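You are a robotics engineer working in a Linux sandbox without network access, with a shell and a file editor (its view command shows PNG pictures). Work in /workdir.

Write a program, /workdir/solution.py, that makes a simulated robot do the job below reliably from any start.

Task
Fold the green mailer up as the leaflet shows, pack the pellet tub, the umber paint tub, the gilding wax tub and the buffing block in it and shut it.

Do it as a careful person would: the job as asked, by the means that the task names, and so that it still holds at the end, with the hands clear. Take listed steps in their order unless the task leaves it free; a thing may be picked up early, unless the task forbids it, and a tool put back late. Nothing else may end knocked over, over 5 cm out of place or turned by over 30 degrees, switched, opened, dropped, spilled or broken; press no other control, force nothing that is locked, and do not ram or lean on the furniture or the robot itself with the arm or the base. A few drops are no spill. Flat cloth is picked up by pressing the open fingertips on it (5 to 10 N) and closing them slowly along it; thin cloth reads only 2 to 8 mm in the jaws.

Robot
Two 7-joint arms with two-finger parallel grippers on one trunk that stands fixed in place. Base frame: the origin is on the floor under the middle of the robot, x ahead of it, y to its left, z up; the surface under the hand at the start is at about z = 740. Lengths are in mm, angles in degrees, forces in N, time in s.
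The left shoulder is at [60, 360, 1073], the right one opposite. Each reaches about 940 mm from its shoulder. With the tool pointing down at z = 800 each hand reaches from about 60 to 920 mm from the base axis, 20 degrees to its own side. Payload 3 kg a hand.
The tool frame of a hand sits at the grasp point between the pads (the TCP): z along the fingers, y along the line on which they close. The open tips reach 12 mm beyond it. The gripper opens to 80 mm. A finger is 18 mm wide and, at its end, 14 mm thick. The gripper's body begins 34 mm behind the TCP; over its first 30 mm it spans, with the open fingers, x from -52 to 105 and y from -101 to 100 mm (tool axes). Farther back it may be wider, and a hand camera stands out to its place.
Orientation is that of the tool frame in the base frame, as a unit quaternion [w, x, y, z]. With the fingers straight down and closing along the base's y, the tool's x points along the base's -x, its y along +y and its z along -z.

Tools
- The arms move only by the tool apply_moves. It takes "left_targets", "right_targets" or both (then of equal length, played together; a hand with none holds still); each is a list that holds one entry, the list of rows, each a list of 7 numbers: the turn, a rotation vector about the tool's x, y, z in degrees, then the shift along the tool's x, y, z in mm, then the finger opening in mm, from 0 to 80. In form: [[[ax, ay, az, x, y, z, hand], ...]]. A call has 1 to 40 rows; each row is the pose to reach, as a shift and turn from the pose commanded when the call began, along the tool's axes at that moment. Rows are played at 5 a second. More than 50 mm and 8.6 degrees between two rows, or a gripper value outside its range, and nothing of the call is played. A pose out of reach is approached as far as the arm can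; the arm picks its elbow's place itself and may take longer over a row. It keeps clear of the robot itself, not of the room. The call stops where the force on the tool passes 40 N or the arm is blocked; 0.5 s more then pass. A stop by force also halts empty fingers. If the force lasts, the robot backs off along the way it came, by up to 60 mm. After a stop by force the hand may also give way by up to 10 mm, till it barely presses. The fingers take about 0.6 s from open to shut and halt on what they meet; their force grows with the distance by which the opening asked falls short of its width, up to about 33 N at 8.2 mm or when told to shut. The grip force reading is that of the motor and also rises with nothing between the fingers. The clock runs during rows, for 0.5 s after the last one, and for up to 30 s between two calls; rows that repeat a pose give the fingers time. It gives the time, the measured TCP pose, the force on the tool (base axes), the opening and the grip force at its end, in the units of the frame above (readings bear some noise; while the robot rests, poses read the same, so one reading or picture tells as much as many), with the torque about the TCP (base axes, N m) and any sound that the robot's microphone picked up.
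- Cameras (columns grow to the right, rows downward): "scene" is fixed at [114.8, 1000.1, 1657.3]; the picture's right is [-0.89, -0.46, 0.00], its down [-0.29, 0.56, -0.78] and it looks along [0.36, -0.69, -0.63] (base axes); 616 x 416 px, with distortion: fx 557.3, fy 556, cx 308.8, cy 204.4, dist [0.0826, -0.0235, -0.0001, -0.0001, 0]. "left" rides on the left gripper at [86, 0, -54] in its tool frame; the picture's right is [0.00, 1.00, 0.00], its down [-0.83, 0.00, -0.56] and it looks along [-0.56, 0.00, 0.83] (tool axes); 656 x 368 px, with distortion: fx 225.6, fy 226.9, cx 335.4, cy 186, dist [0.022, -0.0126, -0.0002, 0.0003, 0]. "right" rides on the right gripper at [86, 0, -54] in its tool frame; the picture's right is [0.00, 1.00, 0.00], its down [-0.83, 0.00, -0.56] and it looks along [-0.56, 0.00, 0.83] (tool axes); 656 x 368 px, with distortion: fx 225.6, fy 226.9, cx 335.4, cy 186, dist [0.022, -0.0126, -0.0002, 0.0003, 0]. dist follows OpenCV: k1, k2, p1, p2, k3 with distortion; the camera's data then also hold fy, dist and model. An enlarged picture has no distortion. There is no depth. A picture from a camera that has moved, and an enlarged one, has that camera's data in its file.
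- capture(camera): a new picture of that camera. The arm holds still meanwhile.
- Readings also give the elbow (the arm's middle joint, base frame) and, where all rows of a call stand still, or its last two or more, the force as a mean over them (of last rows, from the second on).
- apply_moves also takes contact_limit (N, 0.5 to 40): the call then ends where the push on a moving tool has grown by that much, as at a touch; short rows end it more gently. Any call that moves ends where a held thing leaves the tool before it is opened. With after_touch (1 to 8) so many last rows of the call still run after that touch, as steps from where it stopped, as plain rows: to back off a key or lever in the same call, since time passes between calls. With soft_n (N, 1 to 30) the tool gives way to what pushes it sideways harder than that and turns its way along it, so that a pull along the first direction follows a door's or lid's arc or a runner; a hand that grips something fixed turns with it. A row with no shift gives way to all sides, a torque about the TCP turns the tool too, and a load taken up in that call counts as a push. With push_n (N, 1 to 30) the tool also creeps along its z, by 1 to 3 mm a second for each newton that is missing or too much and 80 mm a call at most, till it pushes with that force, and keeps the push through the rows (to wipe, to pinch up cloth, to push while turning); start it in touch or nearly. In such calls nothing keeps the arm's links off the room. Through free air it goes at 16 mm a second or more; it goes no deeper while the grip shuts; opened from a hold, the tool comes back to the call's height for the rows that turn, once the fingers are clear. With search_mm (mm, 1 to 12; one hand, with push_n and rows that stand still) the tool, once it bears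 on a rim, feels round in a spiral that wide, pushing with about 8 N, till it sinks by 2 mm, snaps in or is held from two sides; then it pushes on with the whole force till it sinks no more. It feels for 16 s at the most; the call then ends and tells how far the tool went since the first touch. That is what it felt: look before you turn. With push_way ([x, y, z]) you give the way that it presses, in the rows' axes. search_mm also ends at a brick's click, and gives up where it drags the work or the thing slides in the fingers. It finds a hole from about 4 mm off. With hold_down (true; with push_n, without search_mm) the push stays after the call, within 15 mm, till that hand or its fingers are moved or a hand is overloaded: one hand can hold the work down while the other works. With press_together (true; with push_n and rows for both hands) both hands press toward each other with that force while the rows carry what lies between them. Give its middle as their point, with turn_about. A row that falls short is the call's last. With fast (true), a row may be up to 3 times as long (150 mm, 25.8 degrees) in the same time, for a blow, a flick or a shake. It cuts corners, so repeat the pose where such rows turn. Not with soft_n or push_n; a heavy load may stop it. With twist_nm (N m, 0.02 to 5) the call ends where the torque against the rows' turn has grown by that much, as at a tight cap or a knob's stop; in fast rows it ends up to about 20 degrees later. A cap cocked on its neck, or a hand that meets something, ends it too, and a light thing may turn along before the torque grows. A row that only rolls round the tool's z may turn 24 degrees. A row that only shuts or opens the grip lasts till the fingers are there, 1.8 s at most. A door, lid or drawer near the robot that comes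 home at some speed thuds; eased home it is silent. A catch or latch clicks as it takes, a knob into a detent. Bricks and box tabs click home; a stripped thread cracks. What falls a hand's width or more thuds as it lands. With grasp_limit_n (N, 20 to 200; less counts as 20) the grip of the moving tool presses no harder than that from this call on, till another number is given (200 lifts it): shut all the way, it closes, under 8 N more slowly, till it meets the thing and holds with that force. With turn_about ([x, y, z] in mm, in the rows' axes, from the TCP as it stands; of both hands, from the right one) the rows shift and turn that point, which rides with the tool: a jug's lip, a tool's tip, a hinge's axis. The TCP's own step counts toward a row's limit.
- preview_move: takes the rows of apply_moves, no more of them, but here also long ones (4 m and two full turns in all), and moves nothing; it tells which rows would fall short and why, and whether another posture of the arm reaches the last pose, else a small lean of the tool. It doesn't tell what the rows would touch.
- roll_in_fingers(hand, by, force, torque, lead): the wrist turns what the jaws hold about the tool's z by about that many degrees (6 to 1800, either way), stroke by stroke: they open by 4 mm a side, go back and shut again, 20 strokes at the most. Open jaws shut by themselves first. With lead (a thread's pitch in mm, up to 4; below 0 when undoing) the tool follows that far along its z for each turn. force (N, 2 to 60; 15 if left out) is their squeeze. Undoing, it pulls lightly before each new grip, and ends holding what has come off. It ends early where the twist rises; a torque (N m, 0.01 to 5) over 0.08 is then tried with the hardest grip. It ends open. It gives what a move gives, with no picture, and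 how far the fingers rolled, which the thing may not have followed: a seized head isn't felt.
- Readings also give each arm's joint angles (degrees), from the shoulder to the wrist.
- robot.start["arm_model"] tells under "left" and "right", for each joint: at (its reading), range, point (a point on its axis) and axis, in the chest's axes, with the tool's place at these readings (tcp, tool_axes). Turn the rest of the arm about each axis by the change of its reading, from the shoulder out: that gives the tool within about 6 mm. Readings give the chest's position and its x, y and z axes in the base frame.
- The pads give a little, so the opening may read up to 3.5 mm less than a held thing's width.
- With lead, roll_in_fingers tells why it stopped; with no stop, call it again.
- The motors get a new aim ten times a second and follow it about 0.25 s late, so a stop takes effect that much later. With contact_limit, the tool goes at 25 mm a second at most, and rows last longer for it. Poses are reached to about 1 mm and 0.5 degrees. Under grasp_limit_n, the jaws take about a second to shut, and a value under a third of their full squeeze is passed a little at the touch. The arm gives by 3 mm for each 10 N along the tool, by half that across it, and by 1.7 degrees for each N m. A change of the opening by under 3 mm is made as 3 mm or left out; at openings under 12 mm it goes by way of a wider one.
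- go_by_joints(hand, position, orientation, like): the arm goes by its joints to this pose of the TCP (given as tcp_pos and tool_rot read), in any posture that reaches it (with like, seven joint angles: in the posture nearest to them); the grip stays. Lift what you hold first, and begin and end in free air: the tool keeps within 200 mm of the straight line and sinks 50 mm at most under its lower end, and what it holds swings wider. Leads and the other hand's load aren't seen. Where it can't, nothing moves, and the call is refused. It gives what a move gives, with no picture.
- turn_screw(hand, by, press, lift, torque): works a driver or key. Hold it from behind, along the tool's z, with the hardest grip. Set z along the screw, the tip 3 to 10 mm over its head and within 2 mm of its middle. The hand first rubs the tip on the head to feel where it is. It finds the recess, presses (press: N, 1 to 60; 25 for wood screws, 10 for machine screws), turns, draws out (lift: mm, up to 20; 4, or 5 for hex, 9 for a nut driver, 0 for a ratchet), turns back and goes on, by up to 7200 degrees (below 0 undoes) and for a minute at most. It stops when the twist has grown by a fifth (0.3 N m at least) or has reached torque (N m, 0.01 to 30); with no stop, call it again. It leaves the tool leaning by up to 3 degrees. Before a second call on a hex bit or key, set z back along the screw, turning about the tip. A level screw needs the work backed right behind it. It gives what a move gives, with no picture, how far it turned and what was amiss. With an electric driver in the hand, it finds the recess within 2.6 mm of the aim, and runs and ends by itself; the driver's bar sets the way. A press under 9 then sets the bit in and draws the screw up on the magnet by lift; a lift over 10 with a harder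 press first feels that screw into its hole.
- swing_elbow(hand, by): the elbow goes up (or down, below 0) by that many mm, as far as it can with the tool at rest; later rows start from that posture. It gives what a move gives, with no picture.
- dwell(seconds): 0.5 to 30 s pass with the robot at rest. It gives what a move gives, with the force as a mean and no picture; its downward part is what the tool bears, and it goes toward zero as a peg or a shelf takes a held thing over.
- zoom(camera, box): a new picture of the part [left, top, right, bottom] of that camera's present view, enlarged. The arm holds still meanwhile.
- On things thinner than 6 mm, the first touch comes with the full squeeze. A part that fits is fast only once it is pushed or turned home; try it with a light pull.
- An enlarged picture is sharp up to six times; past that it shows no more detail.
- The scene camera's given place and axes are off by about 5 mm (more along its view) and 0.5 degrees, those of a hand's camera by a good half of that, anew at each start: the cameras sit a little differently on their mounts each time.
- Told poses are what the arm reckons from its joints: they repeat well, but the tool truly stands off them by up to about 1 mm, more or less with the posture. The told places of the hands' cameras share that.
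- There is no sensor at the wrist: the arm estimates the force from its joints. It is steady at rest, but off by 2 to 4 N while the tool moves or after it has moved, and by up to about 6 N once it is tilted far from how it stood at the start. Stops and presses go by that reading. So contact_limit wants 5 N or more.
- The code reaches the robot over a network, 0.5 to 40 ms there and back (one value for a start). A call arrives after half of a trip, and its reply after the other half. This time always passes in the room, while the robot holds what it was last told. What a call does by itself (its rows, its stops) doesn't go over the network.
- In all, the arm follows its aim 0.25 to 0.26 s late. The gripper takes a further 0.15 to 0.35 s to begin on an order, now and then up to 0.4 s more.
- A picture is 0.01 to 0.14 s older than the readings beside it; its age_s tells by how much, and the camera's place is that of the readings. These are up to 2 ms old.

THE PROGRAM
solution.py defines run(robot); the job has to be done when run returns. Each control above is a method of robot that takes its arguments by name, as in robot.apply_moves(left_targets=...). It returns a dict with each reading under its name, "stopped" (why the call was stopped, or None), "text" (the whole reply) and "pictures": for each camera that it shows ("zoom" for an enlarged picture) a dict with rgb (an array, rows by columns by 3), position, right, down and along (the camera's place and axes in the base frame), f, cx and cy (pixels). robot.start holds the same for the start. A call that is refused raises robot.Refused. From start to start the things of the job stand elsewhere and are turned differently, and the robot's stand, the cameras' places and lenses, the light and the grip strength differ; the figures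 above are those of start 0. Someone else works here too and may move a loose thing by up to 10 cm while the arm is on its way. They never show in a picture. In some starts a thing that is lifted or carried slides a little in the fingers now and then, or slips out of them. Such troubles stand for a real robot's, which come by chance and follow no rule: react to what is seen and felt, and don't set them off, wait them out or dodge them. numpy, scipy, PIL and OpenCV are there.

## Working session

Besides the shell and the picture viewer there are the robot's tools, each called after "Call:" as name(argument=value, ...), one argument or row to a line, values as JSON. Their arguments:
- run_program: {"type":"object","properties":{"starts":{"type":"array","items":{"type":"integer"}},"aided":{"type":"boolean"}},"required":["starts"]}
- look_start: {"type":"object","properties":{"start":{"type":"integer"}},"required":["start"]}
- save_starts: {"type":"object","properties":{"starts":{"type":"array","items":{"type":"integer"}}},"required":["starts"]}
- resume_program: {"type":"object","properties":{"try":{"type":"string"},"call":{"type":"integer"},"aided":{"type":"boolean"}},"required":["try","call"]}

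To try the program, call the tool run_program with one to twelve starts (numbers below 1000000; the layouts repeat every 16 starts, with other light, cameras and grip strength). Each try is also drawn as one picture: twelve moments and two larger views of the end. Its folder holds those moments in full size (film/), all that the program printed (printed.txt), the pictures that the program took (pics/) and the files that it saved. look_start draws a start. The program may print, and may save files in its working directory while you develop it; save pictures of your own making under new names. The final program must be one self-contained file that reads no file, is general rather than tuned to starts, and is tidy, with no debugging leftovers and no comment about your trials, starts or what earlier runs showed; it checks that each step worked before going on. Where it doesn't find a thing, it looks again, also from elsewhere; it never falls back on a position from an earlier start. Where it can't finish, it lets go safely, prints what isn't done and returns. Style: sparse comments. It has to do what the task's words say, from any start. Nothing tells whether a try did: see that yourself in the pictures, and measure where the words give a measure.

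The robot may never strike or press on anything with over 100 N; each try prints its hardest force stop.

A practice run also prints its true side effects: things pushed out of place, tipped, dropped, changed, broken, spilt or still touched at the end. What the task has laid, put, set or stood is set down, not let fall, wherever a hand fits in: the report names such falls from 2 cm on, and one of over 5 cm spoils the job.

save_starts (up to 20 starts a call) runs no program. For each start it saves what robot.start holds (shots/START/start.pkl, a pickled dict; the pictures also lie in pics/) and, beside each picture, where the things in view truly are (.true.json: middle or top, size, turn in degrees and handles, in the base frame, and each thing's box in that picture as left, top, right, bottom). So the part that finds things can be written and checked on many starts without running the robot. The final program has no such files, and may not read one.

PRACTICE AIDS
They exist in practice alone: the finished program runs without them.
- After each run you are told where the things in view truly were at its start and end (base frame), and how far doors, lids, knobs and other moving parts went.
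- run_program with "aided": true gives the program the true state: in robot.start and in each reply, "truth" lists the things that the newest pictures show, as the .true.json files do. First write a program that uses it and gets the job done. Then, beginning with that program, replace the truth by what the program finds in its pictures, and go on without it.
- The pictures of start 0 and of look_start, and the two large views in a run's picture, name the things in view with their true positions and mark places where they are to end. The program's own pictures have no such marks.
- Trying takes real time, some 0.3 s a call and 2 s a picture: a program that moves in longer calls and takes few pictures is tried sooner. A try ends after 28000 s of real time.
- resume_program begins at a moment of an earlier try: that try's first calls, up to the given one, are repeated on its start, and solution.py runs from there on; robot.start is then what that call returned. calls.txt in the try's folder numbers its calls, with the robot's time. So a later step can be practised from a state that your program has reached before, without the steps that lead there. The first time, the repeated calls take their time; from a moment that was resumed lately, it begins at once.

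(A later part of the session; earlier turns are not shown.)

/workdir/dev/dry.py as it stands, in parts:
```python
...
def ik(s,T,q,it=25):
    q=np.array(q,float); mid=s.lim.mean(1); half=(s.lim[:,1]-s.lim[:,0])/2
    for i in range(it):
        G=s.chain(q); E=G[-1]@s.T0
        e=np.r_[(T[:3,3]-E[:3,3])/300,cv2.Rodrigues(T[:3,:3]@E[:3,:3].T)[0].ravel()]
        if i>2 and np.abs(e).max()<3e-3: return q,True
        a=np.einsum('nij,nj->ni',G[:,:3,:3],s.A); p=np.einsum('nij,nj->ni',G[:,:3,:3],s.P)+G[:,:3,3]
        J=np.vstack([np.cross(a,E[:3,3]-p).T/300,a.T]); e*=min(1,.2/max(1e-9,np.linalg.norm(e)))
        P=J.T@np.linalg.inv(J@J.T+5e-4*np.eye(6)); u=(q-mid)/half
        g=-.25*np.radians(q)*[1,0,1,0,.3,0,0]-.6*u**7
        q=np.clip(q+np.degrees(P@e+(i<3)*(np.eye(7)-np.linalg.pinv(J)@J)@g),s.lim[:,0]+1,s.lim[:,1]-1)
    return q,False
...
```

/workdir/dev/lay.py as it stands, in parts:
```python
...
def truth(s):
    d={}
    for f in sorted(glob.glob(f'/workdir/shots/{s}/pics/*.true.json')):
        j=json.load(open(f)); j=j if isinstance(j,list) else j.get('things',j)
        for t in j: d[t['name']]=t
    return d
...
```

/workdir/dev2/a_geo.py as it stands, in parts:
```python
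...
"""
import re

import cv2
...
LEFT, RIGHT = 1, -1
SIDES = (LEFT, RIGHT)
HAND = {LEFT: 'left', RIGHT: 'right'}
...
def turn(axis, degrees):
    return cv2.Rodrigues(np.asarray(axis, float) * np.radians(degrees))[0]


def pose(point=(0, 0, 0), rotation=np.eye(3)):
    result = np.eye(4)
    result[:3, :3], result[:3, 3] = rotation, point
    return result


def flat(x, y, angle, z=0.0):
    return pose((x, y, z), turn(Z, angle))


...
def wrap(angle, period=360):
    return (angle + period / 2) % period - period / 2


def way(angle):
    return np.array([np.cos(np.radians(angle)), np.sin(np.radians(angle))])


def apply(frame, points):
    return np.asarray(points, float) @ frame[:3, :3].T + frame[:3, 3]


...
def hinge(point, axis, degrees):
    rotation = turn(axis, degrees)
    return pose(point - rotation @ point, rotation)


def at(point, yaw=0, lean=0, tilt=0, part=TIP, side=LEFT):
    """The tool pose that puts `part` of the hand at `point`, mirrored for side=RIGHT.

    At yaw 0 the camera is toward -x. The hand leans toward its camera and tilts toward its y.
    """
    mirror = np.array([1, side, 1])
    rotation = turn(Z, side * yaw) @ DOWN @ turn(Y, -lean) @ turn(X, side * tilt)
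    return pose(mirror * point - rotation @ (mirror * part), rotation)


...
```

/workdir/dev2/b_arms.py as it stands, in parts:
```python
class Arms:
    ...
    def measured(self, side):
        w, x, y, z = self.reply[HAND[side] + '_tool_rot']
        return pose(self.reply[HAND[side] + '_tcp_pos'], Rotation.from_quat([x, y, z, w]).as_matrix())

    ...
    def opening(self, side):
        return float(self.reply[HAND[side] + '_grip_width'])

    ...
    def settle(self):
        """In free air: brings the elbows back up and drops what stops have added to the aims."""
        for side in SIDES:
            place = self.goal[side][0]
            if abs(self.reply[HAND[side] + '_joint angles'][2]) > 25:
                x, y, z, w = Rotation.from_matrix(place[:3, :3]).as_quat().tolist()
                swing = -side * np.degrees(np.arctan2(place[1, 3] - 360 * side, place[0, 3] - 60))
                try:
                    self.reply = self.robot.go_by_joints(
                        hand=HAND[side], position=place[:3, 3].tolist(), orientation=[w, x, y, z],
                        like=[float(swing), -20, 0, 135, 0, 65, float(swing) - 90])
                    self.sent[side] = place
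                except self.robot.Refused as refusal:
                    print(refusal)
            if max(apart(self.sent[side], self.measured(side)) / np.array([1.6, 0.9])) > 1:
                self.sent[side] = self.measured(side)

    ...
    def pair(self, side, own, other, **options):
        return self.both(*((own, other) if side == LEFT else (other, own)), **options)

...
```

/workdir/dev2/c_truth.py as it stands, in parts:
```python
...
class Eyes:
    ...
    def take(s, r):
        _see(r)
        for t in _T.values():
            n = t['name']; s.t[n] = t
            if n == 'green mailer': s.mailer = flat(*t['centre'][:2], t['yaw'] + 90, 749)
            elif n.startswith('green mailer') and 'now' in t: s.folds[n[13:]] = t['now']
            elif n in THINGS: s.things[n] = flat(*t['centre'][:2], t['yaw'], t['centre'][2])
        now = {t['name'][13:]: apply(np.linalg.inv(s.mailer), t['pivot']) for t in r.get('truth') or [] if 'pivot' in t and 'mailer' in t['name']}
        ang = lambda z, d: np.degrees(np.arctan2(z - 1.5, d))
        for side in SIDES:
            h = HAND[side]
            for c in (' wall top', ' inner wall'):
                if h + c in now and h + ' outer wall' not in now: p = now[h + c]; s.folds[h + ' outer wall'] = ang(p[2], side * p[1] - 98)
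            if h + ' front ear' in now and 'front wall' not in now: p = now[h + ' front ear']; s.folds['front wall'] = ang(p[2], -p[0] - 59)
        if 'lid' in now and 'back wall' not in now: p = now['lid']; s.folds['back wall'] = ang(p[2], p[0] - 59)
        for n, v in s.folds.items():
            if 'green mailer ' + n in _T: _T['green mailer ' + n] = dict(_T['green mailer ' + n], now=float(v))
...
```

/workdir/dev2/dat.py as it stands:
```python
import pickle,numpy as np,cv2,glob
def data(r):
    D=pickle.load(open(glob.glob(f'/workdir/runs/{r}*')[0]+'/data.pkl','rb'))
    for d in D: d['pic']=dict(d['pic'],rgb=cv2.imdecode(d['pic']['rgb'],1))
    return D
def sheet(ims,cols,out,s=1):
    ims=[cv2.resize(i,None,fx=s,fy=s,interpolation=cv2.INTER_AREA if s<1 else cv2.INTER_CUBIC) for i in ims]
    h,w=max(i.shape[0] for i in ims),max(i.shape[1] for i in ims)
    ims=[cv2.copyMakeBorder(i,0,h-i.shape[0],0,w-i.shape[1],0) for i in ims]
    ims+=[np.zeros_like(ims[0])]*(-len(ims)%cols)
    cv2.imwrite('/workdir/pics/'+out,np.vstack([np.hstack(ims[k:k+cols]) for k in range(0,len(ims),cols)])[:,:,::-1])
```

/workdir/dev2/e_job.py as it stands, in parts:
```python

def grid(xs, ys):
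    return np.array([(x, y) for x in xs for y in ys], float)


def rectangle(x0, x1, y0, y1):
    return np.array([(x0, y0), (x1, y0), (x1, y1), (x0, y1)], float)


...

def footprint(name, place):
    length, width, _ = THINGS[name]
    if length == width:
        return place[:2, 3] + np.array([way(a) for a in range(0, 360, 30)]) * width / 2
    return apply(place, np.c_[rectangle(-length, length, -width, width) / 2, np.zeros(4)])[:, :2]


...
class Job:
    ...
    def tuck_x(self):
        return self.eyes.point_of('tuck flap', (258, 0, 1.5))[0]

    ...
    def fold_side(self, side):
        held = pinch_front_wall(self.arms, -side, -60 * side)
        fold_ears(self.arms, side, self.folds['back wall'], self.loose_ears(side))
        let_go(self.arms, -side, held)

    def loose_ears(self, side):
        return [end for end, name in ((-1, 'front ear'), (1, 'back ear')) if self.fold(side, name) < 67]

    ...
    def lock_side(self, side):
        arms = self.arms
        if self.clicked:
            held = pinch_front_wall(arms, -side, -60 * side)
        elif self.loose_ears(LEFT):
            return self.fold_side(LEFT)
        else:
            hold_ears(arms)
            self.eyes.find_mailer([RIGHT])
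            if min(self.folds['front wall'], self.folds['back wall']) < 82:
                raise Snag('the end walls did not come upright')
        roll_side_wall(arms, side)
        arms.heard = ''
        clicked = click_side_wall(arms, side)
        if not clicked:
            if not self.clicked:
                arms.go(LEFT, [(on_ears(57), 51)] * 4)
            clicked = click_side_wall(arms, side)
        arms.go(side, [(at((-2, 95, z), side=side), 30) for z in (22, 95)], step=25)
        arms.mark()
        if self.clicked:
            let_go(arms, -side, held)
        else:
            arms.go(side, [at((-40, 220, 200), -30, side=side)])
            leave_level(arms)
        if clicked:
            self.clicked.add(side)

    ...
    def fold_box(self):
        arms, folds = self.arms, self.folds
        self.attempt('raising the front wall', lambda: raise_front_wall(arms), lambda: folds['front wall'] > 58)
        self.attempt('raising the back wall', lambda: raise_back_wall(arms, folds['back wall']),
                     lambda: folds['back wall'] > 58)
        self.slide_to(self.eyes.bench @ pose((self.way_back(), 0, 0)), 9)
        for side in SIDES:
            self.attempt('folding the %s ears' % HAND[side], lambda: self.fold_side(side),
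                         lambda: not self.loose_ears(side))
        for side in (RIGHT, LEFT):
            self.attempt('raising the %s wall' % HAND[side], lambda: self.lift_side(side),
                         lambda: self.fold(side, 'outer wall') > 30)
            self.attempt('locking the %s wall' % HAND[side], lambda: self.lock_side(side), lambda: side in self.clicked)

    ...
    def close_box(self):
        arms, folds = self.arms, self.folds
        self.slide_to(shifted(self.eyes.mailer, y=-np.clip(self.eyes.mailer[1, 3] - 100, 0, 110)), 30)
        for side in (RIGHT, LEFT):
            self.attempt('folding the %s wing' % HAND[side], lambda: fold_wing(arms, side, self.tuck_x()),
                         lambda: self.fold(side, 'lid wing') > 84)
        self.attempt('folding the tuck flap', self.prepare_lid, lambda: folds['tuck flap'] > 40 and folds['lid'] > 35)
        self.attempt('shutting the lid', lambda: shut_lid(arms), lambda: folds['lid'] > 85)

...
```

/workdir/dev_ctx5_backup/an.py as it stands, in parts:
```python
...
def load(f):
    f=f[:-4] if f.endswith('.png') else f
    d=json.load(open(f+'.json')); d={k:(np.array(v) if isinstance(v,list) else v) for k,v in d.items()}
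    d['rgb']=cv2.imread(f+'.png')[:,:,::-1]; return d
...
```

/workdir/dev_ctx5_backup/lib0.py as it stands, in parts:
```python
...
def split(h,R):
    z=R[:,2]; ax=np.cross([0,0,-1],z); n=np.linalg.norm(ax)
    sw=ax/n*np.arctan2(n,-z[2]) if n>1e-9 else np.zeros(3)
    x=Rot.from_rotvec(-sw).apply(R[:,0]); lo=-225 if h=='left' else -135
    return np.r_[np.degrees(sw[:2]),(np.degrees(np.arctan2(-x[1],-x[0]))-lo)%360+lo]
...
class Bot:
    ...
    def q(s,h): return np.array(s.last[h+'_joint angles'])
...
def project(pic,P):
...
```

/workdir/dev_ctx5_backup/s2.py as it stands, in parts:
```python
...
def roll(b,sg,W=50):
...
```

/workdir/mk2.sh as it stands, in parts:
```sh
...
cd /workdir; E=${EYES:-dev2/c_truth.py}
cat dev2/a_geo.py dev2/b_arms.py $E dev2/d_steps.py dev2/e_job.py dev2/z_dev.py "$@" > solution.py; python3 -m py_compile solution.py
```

View /workdir/pics/m1.png

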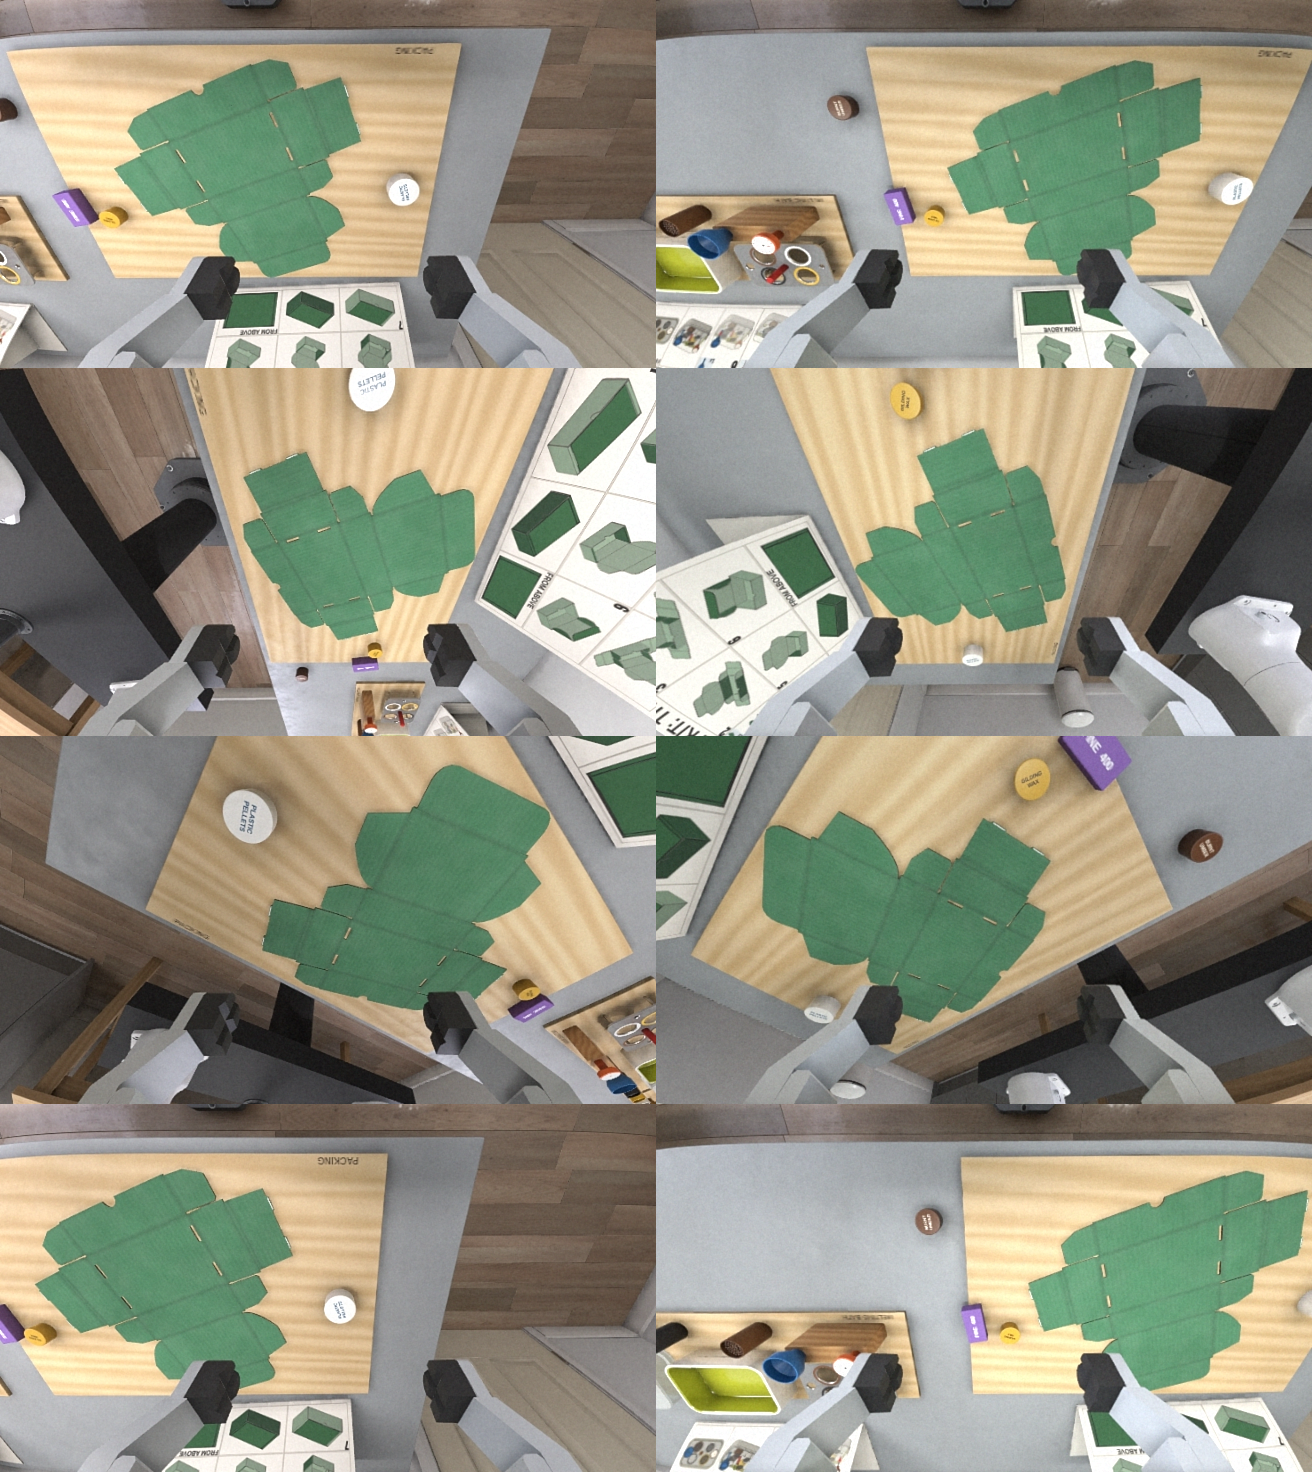

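```bash
cd /workdir && python3 -c "
import sys; sys.path.insert(0,'dev2')
from dat import *
ims=[]
for k in range(16):
    s=pickle.load(open(f'shots/{k}/start.pkl','rb')); ims.append(np.array(s['pictures']['right']['rgb']))
sheet(ims,3,'m1.png',0.66)
"
```

```text
(no output)
```

View /workdir/pics/m1.png

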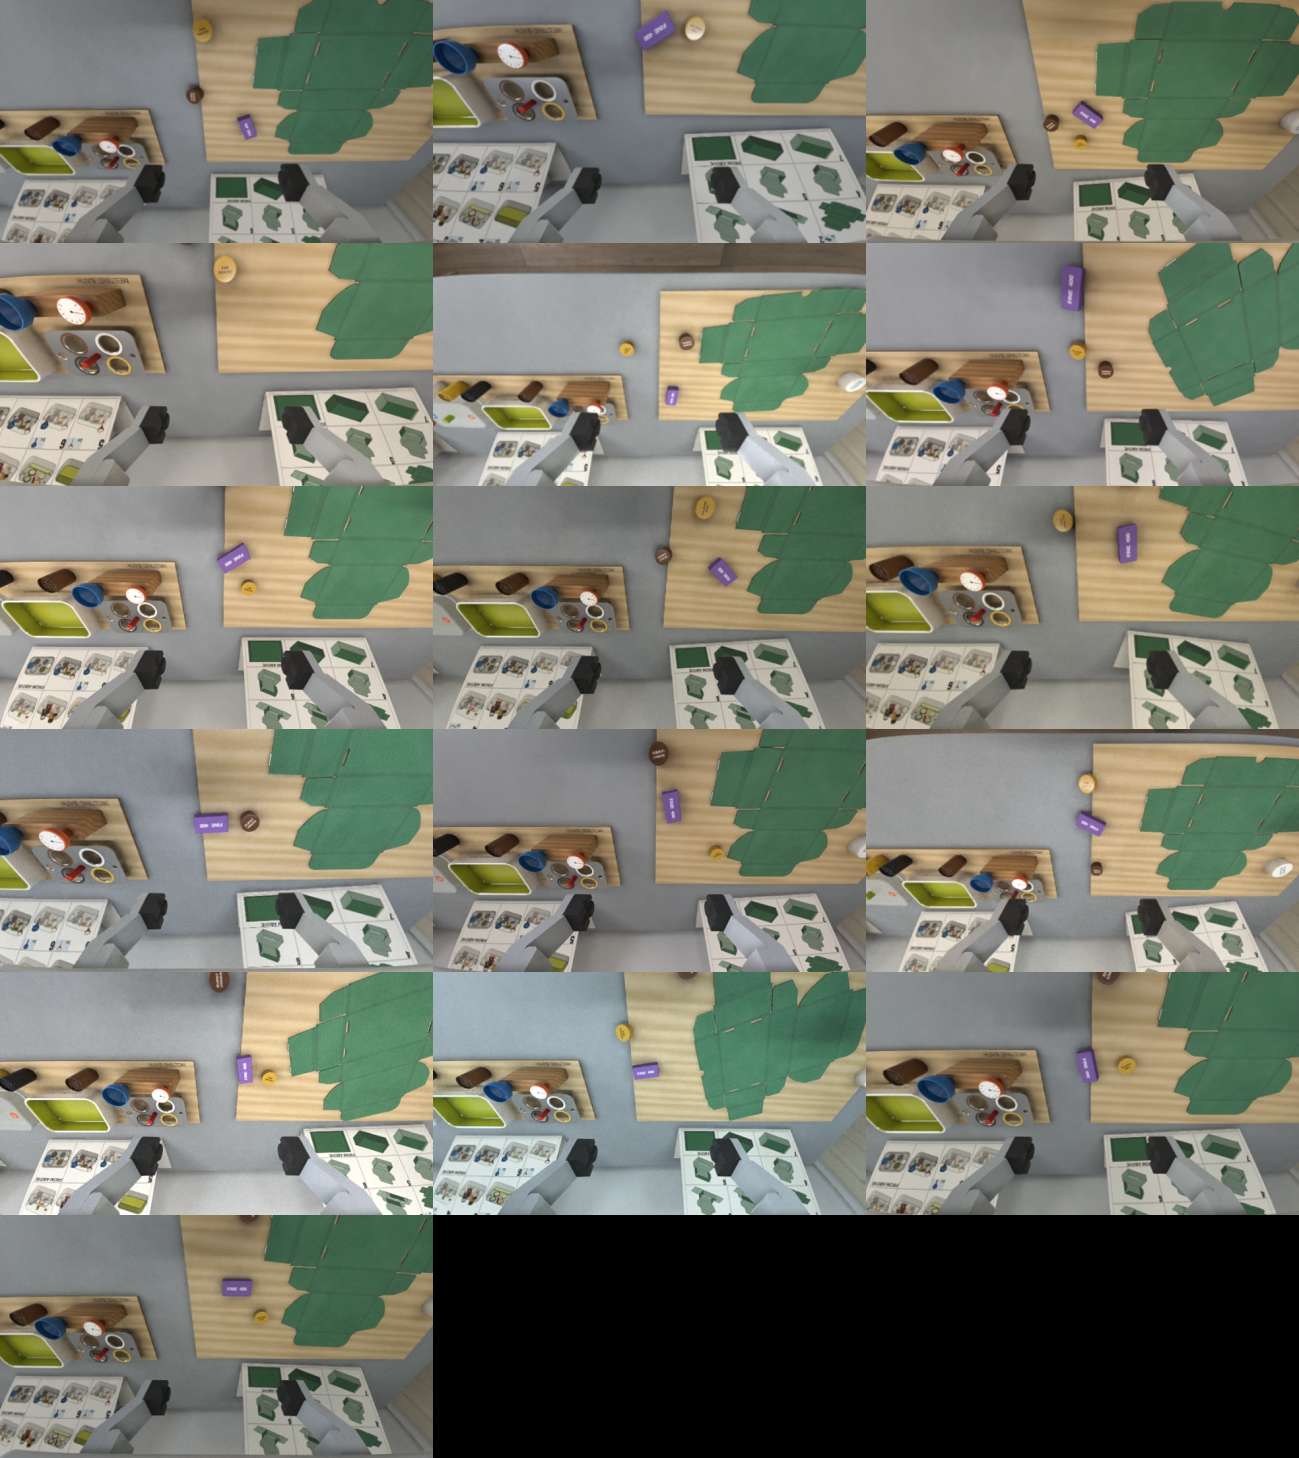

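```bash
cd /workdir
python3 - <<'E'
import sys; sys.path.insert(0,'dev2'); sys.path.insert(0,'dev')
from dat import *
import json,glob
from an import load,project
H={'pellet tub':30,'umber paint tub':26,'gilding wax tub':22,'buffing block':22}
rows={n:[] for n in H}; crops={n:[] for n in H}
def stats(pic,T,tag):
    rgb=pic['rgb'].astype(float)+2; L=np.log(rgb); a=L[...,0]-L[...,1]; b=L[...,2]-L[...,1]
    m=T['green mailer']['centre']
    g=np.array([(m[0]+x,m[1]+y,749) for x in range(-100,300,10) for y in range(-320,321,10)],float)
    uv=project(pic,g); ok=(uv[:,0]>0)&(uv[:,0]<rgb.shape[1]-1)&(uv[:,1]>0)&(uv[:,1]<245); u,v=uv[ok].astype(int).T
    w=(a[v,u]>0.04)&(b[v,u]<-.12); 
    if w.sum()<30: return
    ref=np.median(L[v,u][w],0)
    for n,h in H.items():
        if n not in T: continue
        c=np.array(T[n]['centre'],float)+(0,0,h/2); 
        ring=c+np.array([(np.cos(t)*14.5,np.sin(t)*14.5,0) for t in np.arange(0,6.28,.3)])*(1.5 if h==30 else 1)
        uv=project(pic,ring)
        if not((uv[:,0]>15)&(uv[:,0]<640)&(uv[:,1]>15)&(uv[:,1]<245)).all(): continue
        u,v=np.round(uv).astype(int).T; q=np.median(L[v,u],0)-ref
        rows[n].append((q[0]-q[1],q[2]-q[1],q[1],*np.exp(ref)))
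for r in ('065_start9','067_start6','067_start1','069_start5','069_start13','070_start15','070_start4','070_start12'):
    D=data(r)
    T=D[7]['truth']
    for d in D[:8]: stats(d['pic'],T,r)
    for d in D:
        if d['tag']=='hover': stats(d['pic'],d['truth'],r)
from lay import truth
for k in range(16):
    T=truth(k)
    for c in ('left','right'): stats(load(f'shots/{k}/pics/000_{c}'),T,k)
np.set_printoptions(precision=2,suppress=True,linewidth=150)
for n,v in rows.items():
    v=np.array(v); print(n,len(v)); print(np.percentile(v[:,:3],[0,5,25,50,75,95,100],axis=0).T)
print(np.percentile(v[:,3:],[0,5,50,95,100],axis=0).T); l=np.log(v[:,3:]); print(np.percentile(np.c_[l[:,0]-l[:,1],l[:,2]-l[:,1]],[0,5,50,95,100],axis=0).T)
E
```

```text
pellet tub 56
[[-0.16 -0.15 -0.14 -0.13 -0.13 -0.12 -0.  ]
 [-0.01  0.22  0.23  0.24  0.25  0.26  0.27]
 [-0.01  0.05  0.18  0.25  0.3   0.35  0.37]]
umber paint tub 56
[[-0.15 -0.08  0.06  0.13  0.19  0.26  0.26]
 [-0.12 -0.09  0.02  0.06  0.12  0.23  0.28]
 [-1.31 -1.07 -0.88 -0.73 -0.56 -0.04  0.1 ]]
gilding wax tub 73
[[-0.57 -0.05  0.05  0.07  0.08  0.1   0.13]
 [-0.71 -0.64 -0.58 -0.51 -0.29  0.04  0.27]
 [-0.45 -0.32 -0.14 -0.06  0.    0.08  0.32]]
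buffing block 65
[[-0.09  0.07  0.12  0.13  0.13  0.14  0.15]
 [ 0.26  0.68  0.74  0.76  0.78  0.81  0.82]
 [-0.91 -0.73 -0.55 -0.5  -0.46 -0.41 -0.19]]
[[158.  162.6 196.  233.  252. ]
 [140.  143.1 172.  204.5 222. ]
 [104.  106.  130.  158.8 172. ]]
[[ 0.06  0.06  0.14  0.16  0.17]
 [-0.33 -0.32 -0.26 -0.22 -0.21]]
```

```bash
cd /workdir && python3 -c "
import sys; sys.path.insert(0,'dev2')
from dat import *
ims=[]
for r in ('067_start6','069_start5','069_start13','070_start4'):
    D=data(r); H=[d for d in D if d['tag']=='hover'][-5:]
    ims+=[d['pic']['rgb'][70:270,235:435] for d in H]+[np.zeros((200,200,3),np.uint8)]*(5-len(H))+[cv2.resize([d for d in D if d['tag']=='packed'][-1]['pic']['rgb'][20:320,185:485],(200,200))]
sheet(ims,6,'m1.png')
"
```

```text
(no output)
```

View /workdir/pics/m1.png

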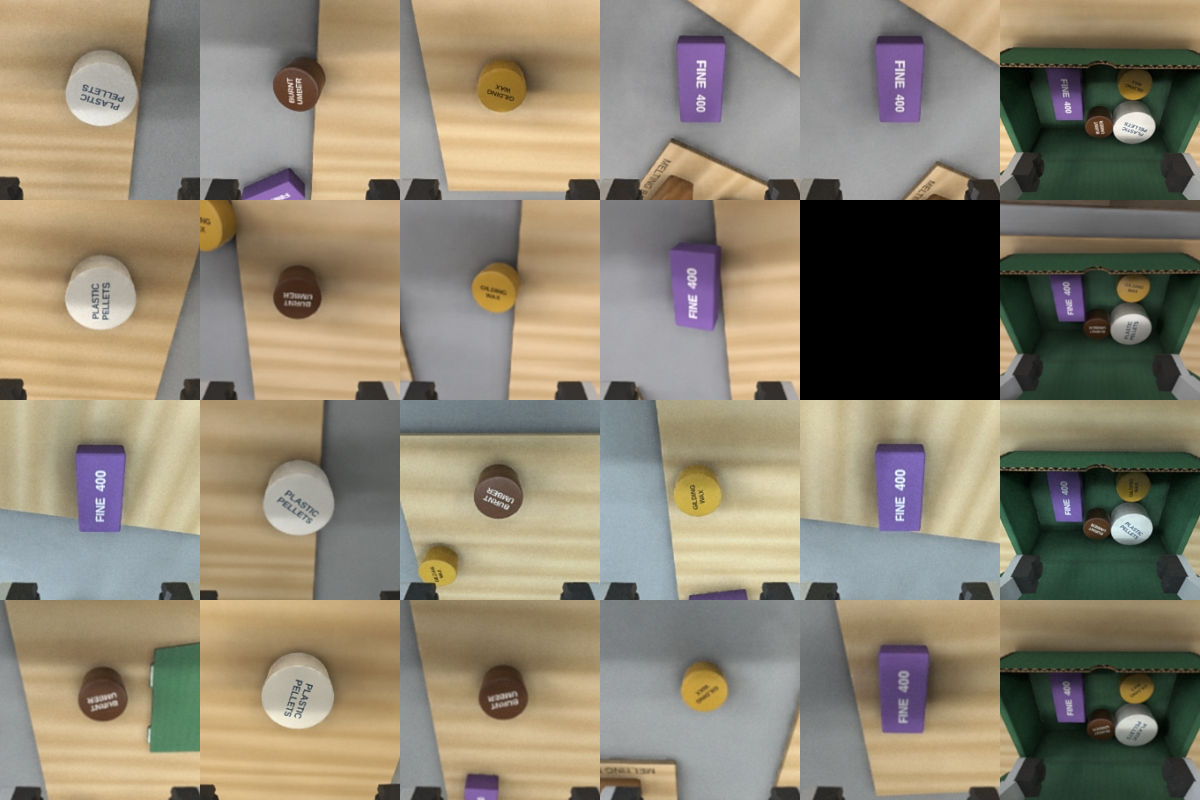

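```bash
cd /workdir && python3 - <<'E'
s=open('dev2/e_job.py').read()
i,j=s.index('def grid('),s.index('def footprint')
geo=s[i:j]
open('dev2/e_job.py','w').write('\n\n'+s[j:])
a=open('dev2/a_geo.py').read()
a=a.replace('def at(point',geo+'def at(point')
open('dev2/a_geo.py','w').write(a)
E
cat > dev2/c_eyes.py <<'E'


THINGS = {'pellet tub': (53, 53, 30), 'umber paint tub': (37, 37, 26), 'gilding wax tub': (37, 37, 22),
          'buffing block': (70, 36, 22)}
TABLE_TOP, BOARD = 740, 9


def mirrored(half):
    return np.array(half + [(x, -y) for x, y in half[::-1]], float)


def blank_panels():
    """For each panel of the flat blank: its parent, the way it points, the distance of its hinge, its outline."""
    panels = {'floor': (None, X, 0, rectangle(-59, 59, -98, 98)),
              'front wall': ('floor', -X, 59, mirrored([(-107, 0.1), (-110, 7), (-117, 10), (-117, 95), (-59, 95)])),
              'back wall': ('floor', X, 59, rectangle(59, 117, -95, 95)),
              'lid': ('back wall', X, 117, rectangle(117, 231.4, -87, 87)),
              'tuck flap': ('lid', X, 231.4, mirrored([(231.4, 82.5), (263, 82.5), (273, 80), (280.3, 72.5), (283, 62.5)]))}
    ear = np.array([(62, 95), (62, 149), (100, 149), (113, 124), (115, 95)])
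    wing = [(118, 87), (124, 105), (142, 120), (167, 135.5), (208, 135.5), (224, 87)]
    for side, hand in HAND.items():
        for name, parent, distance, outline in (
                ('front ear', 'front wall', 95, ear * (-1, 1)), ('back ear', 'back wall', 95, ear),
                ('outer wall', 'floor', 98, rectangle(-61, 61, 98, 156.2)),
                ('wall top', hand + ' outer wall', 156.2, rectangle(-61, 61, 156.2, 163)),
                ('inner wall', hand + ' wall top', 163, [(-57, 163), (-54, 219), (54, 219), (57, 163)]),
                ('lid wing', 'lid', 87, wing)):
            panels[hand + ' ' + name] = (parent, side * Y, distance, np.array(outline, float) * (1, side))
    return panels


def rim_points():
    """Points along the panels' edges: (panel number, point, way along the edge, way out of the panel)."""
    rim = []
    for number, (*_, outline) in enumerate(PANELS.values()):
        sense = np.sign(cv2.contourArea(np.float32(outline), True))
        for a, b in zip(outline, np.roll(outline, -1, axis=0)):
            length = np.linalg.norm(b - a)
            dx, dy = (b - a) / length
            for along in np.linspace(0, length, int(length / 6) + 2)[1:-1]:
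                rim.append((number, (*a + along * np.array([dx, dy]), 1.5), (dx, dy, 0), (sense * dy, -sense * dx, 0)))
    return [np.array(column) for column in zip(*rim)]


PANELS = blank_panels()
RIM = rim_points()
CORNERS = np.array([(x, y, 1.5) for *_, outline in PANELS.values() for x, y in outline])
CORNER_PANEL = np.array([number for number, panel in enumerate(PANELS.values()) for _ in panel[3]])


@functools.lru_cache(4096)
def crease(name, angle):
    _, (x, y, _), distance, _ = PANELS[name]
    return hinge(np.array([x * distance, y * distance, 1.5]), (y, -x, 0), angle)


def panel_poses(state):
    poses = {}
    for name, (parent, *_) in PANELS.items():
        poses[name] = poses[parent] @ crease(name, state[name]) if parent else flat(
            state['x'], state['y'], state['angle'], state['z'])
    return np.array(list(poses.values()))


def placed(poses, numbers, points):
    return np.einsum('nij,nj->ni', poses[numbers, :3, :3], points) + poses[numbers, :3, 3]


def sample(image, pixels):
    u, v = np.float32(np.moveaxis(pixels, -1, 0))
    return cv2.remap(image, u, v, cv2.INTER_LINEAR, borderValue=(np.nan,) * 4)


def cleaned(mask, *steps):
    mask = np.uint8(mask)
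    for operation, size in steps:
        mask = cv2.morphologyEx(mask, operation, cv2.getStructuringElement(cv2.MORPH_ELLIPSE, (size, size)))
    return cv2.findContours(mask, cv2.RETR_EXTERNAL, cv2.CHAIN_APPROX_NONE)[0]


class View:
    """An undistorted picture; what the fingers hide is NaN."""

    def __init__(self, picture, side, hand, opening):
        self.side = side
        self.lens = np.array([[picture['f'], 0, picture['cx']], [0, picture['fy'], picture['cy']], [0, 0, 1]])
        self.told = pose(picture['position'], np.c_[picture['right'], picture['down'], picture['along']])
        self.mount(np.zeros(6))
        rgb = np.float32(picture['rgb'])
        maps = cv2.initUndistortRectifyMap(self.lens, np.array(picture['dist'], float), None, self.lens,
                                           rgb.shape[1::-1], cv2.CV_32FC1)
        rgb = sample(cv2.GaussianBlur(rgb, (0, 0), 0.7), np.dstack(maps))
        for sign in SIDES:
            finger = [(x, sign * (opening / 2 + y), z) for x in (-16, 18) for y, z in ((-7, 17), (21, 17), (-7, -34), (34, -34))]
            cv2.fillConvexPoly(rgb, cv2.convexHull(np.int32(self.project(apply(hand, finger)))), (np.nan,) * 3)
        red, green, blue = np.moveaxis(np.log(rgb + 4), -1, 0)
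        self.tone = np.dstack([red - green, blue - green, green])
        self.greenness = rgb[..., 1] - rgb[..., 0]
        self.green = np.where(np.isnan(green), 0, np.where((red - green < -0.27) & (blue < green), 1, -1)).astype(np.float32)
        self.coarse = np.ascontiguousarray(cv2.blur(self.green, (3, 3))[::2, ::2])

    def mount(self, error):
        self.camera = self.told @ pose(error[:3], turn(error[3:], 1))
        self.matrix = self.lens @ np.linalg.inv(self.camera)[:3]

    def project(self, points):
        pixels = points @ self.matrix[:, :3].T + self.matrix[:, 3]
        return pixels[..., :2] / np.maximum(pixels[..., 2:], 10)

    def silhouette(self, corners, scale=1):
        mask = np.zeros((self.coarse if scale == 2 else self.green).shape, np.uint8)
        pixels = np.int32(self.project(corners) * 16 / scale)
        for polygon in np.split(pixels, np.flatnonzero(np.diff(CORNER_PANEL)) + 1):
            cv2.fillPoly(mask, [polygon], 1, shift=4)
        return mask

    def outline(self, poses, reach):
        """Pairs points of the model's outline with the green edge that lies within `reach` pixels."""
        numbers, points, along, out = RIM
        towards = np.einsum('ni,ni->n', poses[numbers, :3, 2], self.camera[:3, 3] - placed(poses, numbers, points))
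        points = points + np.outer(np.sign(towards), 1.5 * Z)
        pixels, ahead, outside = (self.project(placed(poses, numbers, points + step)) for step in (0, along, out))
        normals = (ahead - pixels)[:, ::-1] * (1, -1)
        normals *= (np.sign(np.sum(normals * (outside - pixels), axis=1)) / np.linalg.norm(normals, axis=1))[:, None]
        across = lambda image, steps: sample(image, pixels[:, None] + steps[..., None] * normals[:, None])
        covered = across(np.float32(self.silhouette(placed(poses, CORNER_PANEL, CORNERS))), np.array([-1.5, 2.5, 4]))
        steps = np.arange(-reach, reach + 0.1, 0.5)
        drop = across(self.greenness, steps - 1) - across(self.greenness, steps + 1)
        usable = np.isfinite(drop).all(axis=1) & (covered[:, 0] > 0.5) & (covered[:, 1:].max(axis=1) < 0.5)
        drop = np.nan_to_num(drop)
        peak = np.maximum(drop - 0.6 * drop.max(axis=1, keepdims=True), 0)
        peak *= np.abs(steps - steps[drop.argmax(axis=1), None]) < 2.1
        offsets = peak @ steps / (peak.sum(axis=1) + 1e-6)
        sides = across(self.green, offsets[:, None] + (-2, 2.5))
        usable &= (sides[:, 0] > 0) & (sides[:, 1] < 0) & (np.abs(offsets) < reach - 0.8)
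        return [column[usable] for column in (numbers, points, normals, pixels + offsets[:, None] * normals)]


class Plan:
    """A top view of a level plane with 2 mm cells."""

    def __init__(self, frame, x0, x1, y0, y1):
        self.frame, self.corner = frame, np.array([x0, y0])
        self.cells = np.stack(np.meshgrid(np.arange(x0, x1, 2.0), np.arange(y0, y1, 2.0), [0.0]), axis=-1)[:, :, 0]

    def read(self, view, image, height=0):
        return sample(image, view.project(apply(self.frame, self.cells + height * Z)))

    def point(self, cells):
        local = np.reshape(cells, (-1, 2)) * 2 + self.corner
        return apply(self.frame, np.c_[local, np.zeros(len(local))])


class Eyes:
    def __init__(self, robot, arms):
        self.robot, self.arms = robot, arms
        self.mounts = {side: np.zeros(6) for side in SIDES}
        self.state = dict.fromkeys([*PANELS, 'x', 'y', 'angle'], 0.0)
        self.state['z'] = TABLE_TOP + BOARD
        self.loose, self.hopes = set(), {}
        self.lift = 0.0
        self.things, self.clutter, self.wood = {}, [], {}
        self.board = self.bench = None

    def frame(self, x, y, angle):
        return flat(x, y, angle, self.state['z'] + self.lift)

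    @property
    def mailer(self):
        return self.frame(self.state['x'], self.state['y'], self.state['angle'])

    def point_of(self, panel, point):
        return apply(panel_poses({**self.state, 'x': 0, 'y': 0, 'z': 0, 'angle': 0})[list(PANELS).index(panel)], point)

    def view(self, side):
        picture = self.robot.capture(camera=HAND[side])['pictures'][HAND[side]]
        view = View(picture, side, self.arms.measured(side), self.arms.opening(side))
        view.mount(self.mounts[side])
        return view

    def cover(self, views, state):
        """Green pixels less other pixels under the model, and the number of pixels seen under it."""
        corners = placed(panel_poses(state), CORNER_PANEL, CORNERS)
        under = np.concatenate([view.coarse[view.silhouette(corners, 2) > 0] for view in views])
        return under.sum(), np.count_nonzero(under)

    def search(self, views, start, names, sizes=(16, 8, 4, 2)):
        """Moves the model's named numbers to where it covers the most green."""
        folds = [name for name in names if name in PANELS]
        merit = lambda state: self.cover(views, state)[0] - 0.25 * sum(abs(state[n] - start[n]) for n in folds)
        best, score = start, merit(start)
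        for size in sizes:
            for _ in range(8):
                before = score
                for name in names:
                    steps = (-4, -2, -1, 1, 2, 4) if name in PANELS else (-0.4, 0.4) if name == 'angle' else (-1, 1)
                    values = [best[name] + size * step for step in steps]
                    for trial in [{**best, name: v} for v in values if name not in PANELS or -8 < v < 115]:
                        best, score = max((best, score), (trial, merit(trial)), key=lambda pair: pair[1])
                if score == before:
                    break
        return best, score

    def fit(self, views, state, names, calibrate=False):
        """Lays the model's outline on the green edges; with `calibrate` it finds the cameras' mounts as well."""
        start = np.array([state[name] for name in names] + [0.0] * 12 * calibrate)
        spread = np.array([2.0 if name == 'z' else 8.0 for name in names] + ([3] * 3 + [0.3] * 3) * 4 * calibrate)[:len(start)]

        def poses_for(values):
            if calibrate:
                self.mounts = dict(zip(SIDES, values[-12:].reshape(2, 6)))
                for view in views:
                    view.mount(self.mounts[view.side])
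            return panel_poses({**state, **dict(zip(names, values))})

        def errors(values):
            poses = poses_for(values)
            gaps = [np.sum((view.project(placed(poses, numbers, points)) - edges) * normals, axis=1)
                    for view, (numbers, points, normals, edges) in zip(views, pairs)]
            gaps = np.concatenate(gaps)
            return np.append(gaps / (1 + (gaps / 0.6) ** 2) ** 0.3, (values - start) / spread)

        values = start
        for reach in (6, 4, 3, 2.5):
            poses = poses_for(values)
            pairs = [view.outline(poses, reach) for view in views]
            values = values + least_squares(lambda change: errors(values + change), 0 * values, method='lm',
                                            diff_step=1e-4, max_nfev=8 * len(values) + 8).x
        self.errors = errors(values)[:-len(values)]
        return {**state, **dict(zip(names, values))}

    def is_seen(self, views, state):
        score, count = self.cover(views, state)
        return count > 250 * len(views) and score > 0.6 * count

    def find_blank(self, views):
        """Looks for the flat blank all over the table."""
        plan = Plan(self.frame(0, 0, 0), 200, 1000, -600, 800)
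        green = np.nansum([plan.read(view, view.green) for view in views], axis=0)
        blobs = cleaned(green > 0, (cv2.MORPH_CLOSE, 7), (cv2.MORPH_OPEN, 15))
        if not blobs:
            return False
        moments = cv2.moments(max(blobs, key=cv2.contourArea))
        middle = plan.point(np.array([moments['m10'], moments['m01']]) / moments['m00'])[0, :2]
        starts = [{**self.state, **dict(zip('xy', middle - 58 * way(a))), 'angle': a} for a in range(-180, 180, 15)]
        starts.sort(key=lambda state: -self.cover(views, state)[0])
        state = max((self.search(views, start, ('x', 'y', 'angle')) for start in starts[:3]), key=lambda r: r[1])[0]
        if self.is_seen(views, state):
            self.state = state
            return True
        return False

    def calibrate(self, views):
        state = self.search(views, self.state, ('x', 'y', 'angle'), (4, 2))[0]
        self.state = self.fit(views, state, ('x', 'y', 'angle', 'z'), calibrate=True)

    def expect(self, **hopes):
        """Tells what the coming step should change; folds that are named stay in question from then on."""
        self.hopes = {name.replace('_', ' '): value for name, value in hopes.items()}
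        self.loose |= set(self.hopes) & set(PANELS)

    def find_mailer(self, views):
        folds, place = sorted(self.loose), ['x', 'y', 'angle']
        hoped = {**self.state, **self.hopes}
        results = [self.search(views, hoped, folds + place, (8, 4, 2))]
        state, score = self.search(views, self.state, place + folds, (32, 16, 8, 4, 2))
        results.append((state, score - 12))
        state = self.fit(views, max(results, key=lambda result: result[1])[0], place + folds)
        if self.is_seen(views, state):
            self.state, self.hopes = state, {}
            return True
        return False
E
python3 - <<'E'
s=open('/workdir/dev2/a_geo.py').read()
s=s.replace("import re\n","import functools\nimport re\n")
open('/workdir/dev2/a_geo.py','w').write(s)
E
cat > dev2/vt.py <<'E'
import sys,time; sys.path.insert(0,'/workdir/dev2')
from dat import *
exec(open('/workdir/dev2/a_geo.py').read()); exec(open('/workdir/dev2/c_eyes.py').read())
np.set_printoptions(precision=1,suppress=True,linewidth=170)
MOUNT=pose((86,0,-54),np.c_[(0,1,0),(-.828,0,-.561),(-.561,0,.828)])
def mkview(d,e=None):
    p=d['pic']; side=LEFT if d['cam']=='left' else RIGHT
    hand=pose(p['position'],np.c_[p['right'],p['down'],p['along']])@np.linalg.inv(MOUNT)
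    v=View(p,side,hand,56 if d['tag']=='hover' else 80); v.rgb=cv2.undistort(p['rgb'],v.lens,np.array(p['dist']))
    if e: v.mount(e.mounts[side])
    return v
def draw(v,state,s=2):
    im=v.rgb.copy(); im[np.isnan(v.greenness)]//=2; im=cv2.resize(im,None,fx=s,fy=s,interpolation=cv2.INTER_CUBIC)
    px=(v.project(placed(panel_poses(state),CORNER_PANEL,CORNERS))+.5)*s-.5
    for P in np.split(px,np.flatnonzero(np.diff(CORNER_PANEL))+1): cv2.polylines(im,[np.int32(P*16)],True,(255,0,0),1,cv2.LINE_AA,4)
    c=px.mean(0).astype(int); x0=max(0,c[0]-160*s); y0=max(0,min(c[1]-130*s,108*s))
    return im[y0:y0+260*s,x0:x0+320*s]
def start(D):
    e=Eyes(None,None); V=[mkview(d) for d in D[:6]]
    ok=e.find_blank(V[:2]); e.calibrate(V); return e,V,ok
def err(e,T):
    m=T['green mailer']; return np.array([e.state['x']-m['centre'][0],e.state['y']-m['centre'][1],wrap(e.state['angle']-m['yaw']-90)])
RUNS=('065_start9','067_start6','067_start1','069_start5','069_start13','070_start15','070_start4','070_start12','067_start5','065_start1')
E
cat > /tmp/t1.py <<'E'
exec(open('/workdir/dev2/vt.py').read())
ims=[]
for r in RUNS:
    D=data(r); t=time.time(); e,V,ok=start(D)
    print(r,ok,err(e,D[5]['truth']),round(e.state['z'],1),e.mounts[1],e.mounts[-1],len(e.errors),round(e.errors.std(),2),round(e.errors.mean(),2),round(time.time()-t,1))
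    if r=='070_start12': ims=[draw(v,e.state) for v in (V[0],V[3],V[4],V[5])]
sheet(ims,2,'m1.png')
E
python3 /tmp/t1.py
```

```text
065_start9 True [-0.3 -0.   0.5] 746.8 [ 0.8  0.2  2.3 -0.  -0.5  0. ] [-1.2  1.2 -3.6  0.2  0.4 -0.1] 1231 0.34 0.03 0.4
067_start6 True [-0.1 -0.4  0. ] 749.1 [ 1.7  2.1 -1.  -0.2 -0.3 -0.2] [-1.3  2.5  1.8 -0.3  0.1 -0.3] 1194 0.3 0.07 0.3
067_start1 True [0.4 0.8 0. ] 749.0 [-0.6 -1.5 -3.6 -0.1 -0.2  0.3] [ 0.5 -1.6 -4.4 -0.2 -0.5  0.7] 1194 0.32 0.1 0.4
069_start5 True [-0.5  0.5 -0.2] 749.9 [-0.3  0.8 -2.8 -0.3 -0.1  0.2] [ 2.5 -0.8 -4.9 -0.4 -0.2  0.3] 1139 0.31 0.12 0.4
069_start13 True [-0.  -0.2 -0. ] 751.8 [ 1.  -0.9 -3.2  0.2  0.2 -0.2] [ 0.3  0.9 -2.9 -0.   0.2  0.1] 1247 0.3 0.09 0.4
070_start15 True [ 0.5 -0.8 -0.3] 746.0 [ 0.5  0.5  0.1  0.1 -0.4 -0. ] [-0.7 -1.3 -5.3 -0.  -0.4  0.2] 1212 0.35 0.03 0.4
070_start4 True [-0.1 -0.7 -0.4] 747.8 [ 3.5 -0.7  0.4 -0.2 -0.1  0.3] [-1.4 -1.2  1.5 -0.2 -0.2  0.1] 1186 0.33 0.05 0.4
070_start12 True [ 2.   0.4 -0.4] 751.7 [ 1.6  1.9  4.5 -0.1  0.3  0.3] [ 1.8  3.8 -0.2  0.  -0.   0.2] 1231 0.38 0.1 0.3
067_start5 True [-0.5  0.5 -0.2] 750.2 [-0.3  0.9 -3.1 -0.3 -0.1  0.2] [ 2.8 -0.2 -5.3 -0.3 -0.3  0.3] 1139 0.32 0.13 0.4
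065_start1 True [0.4 0.7 0. ] 748.9 [-0.8 -1.4 -3.6 -0.1 -0.2  0.3] [ 0.6 -1.6 -4.4 -0.2 -0.5  0.7] 1193 0.32 0.1 0.3
```

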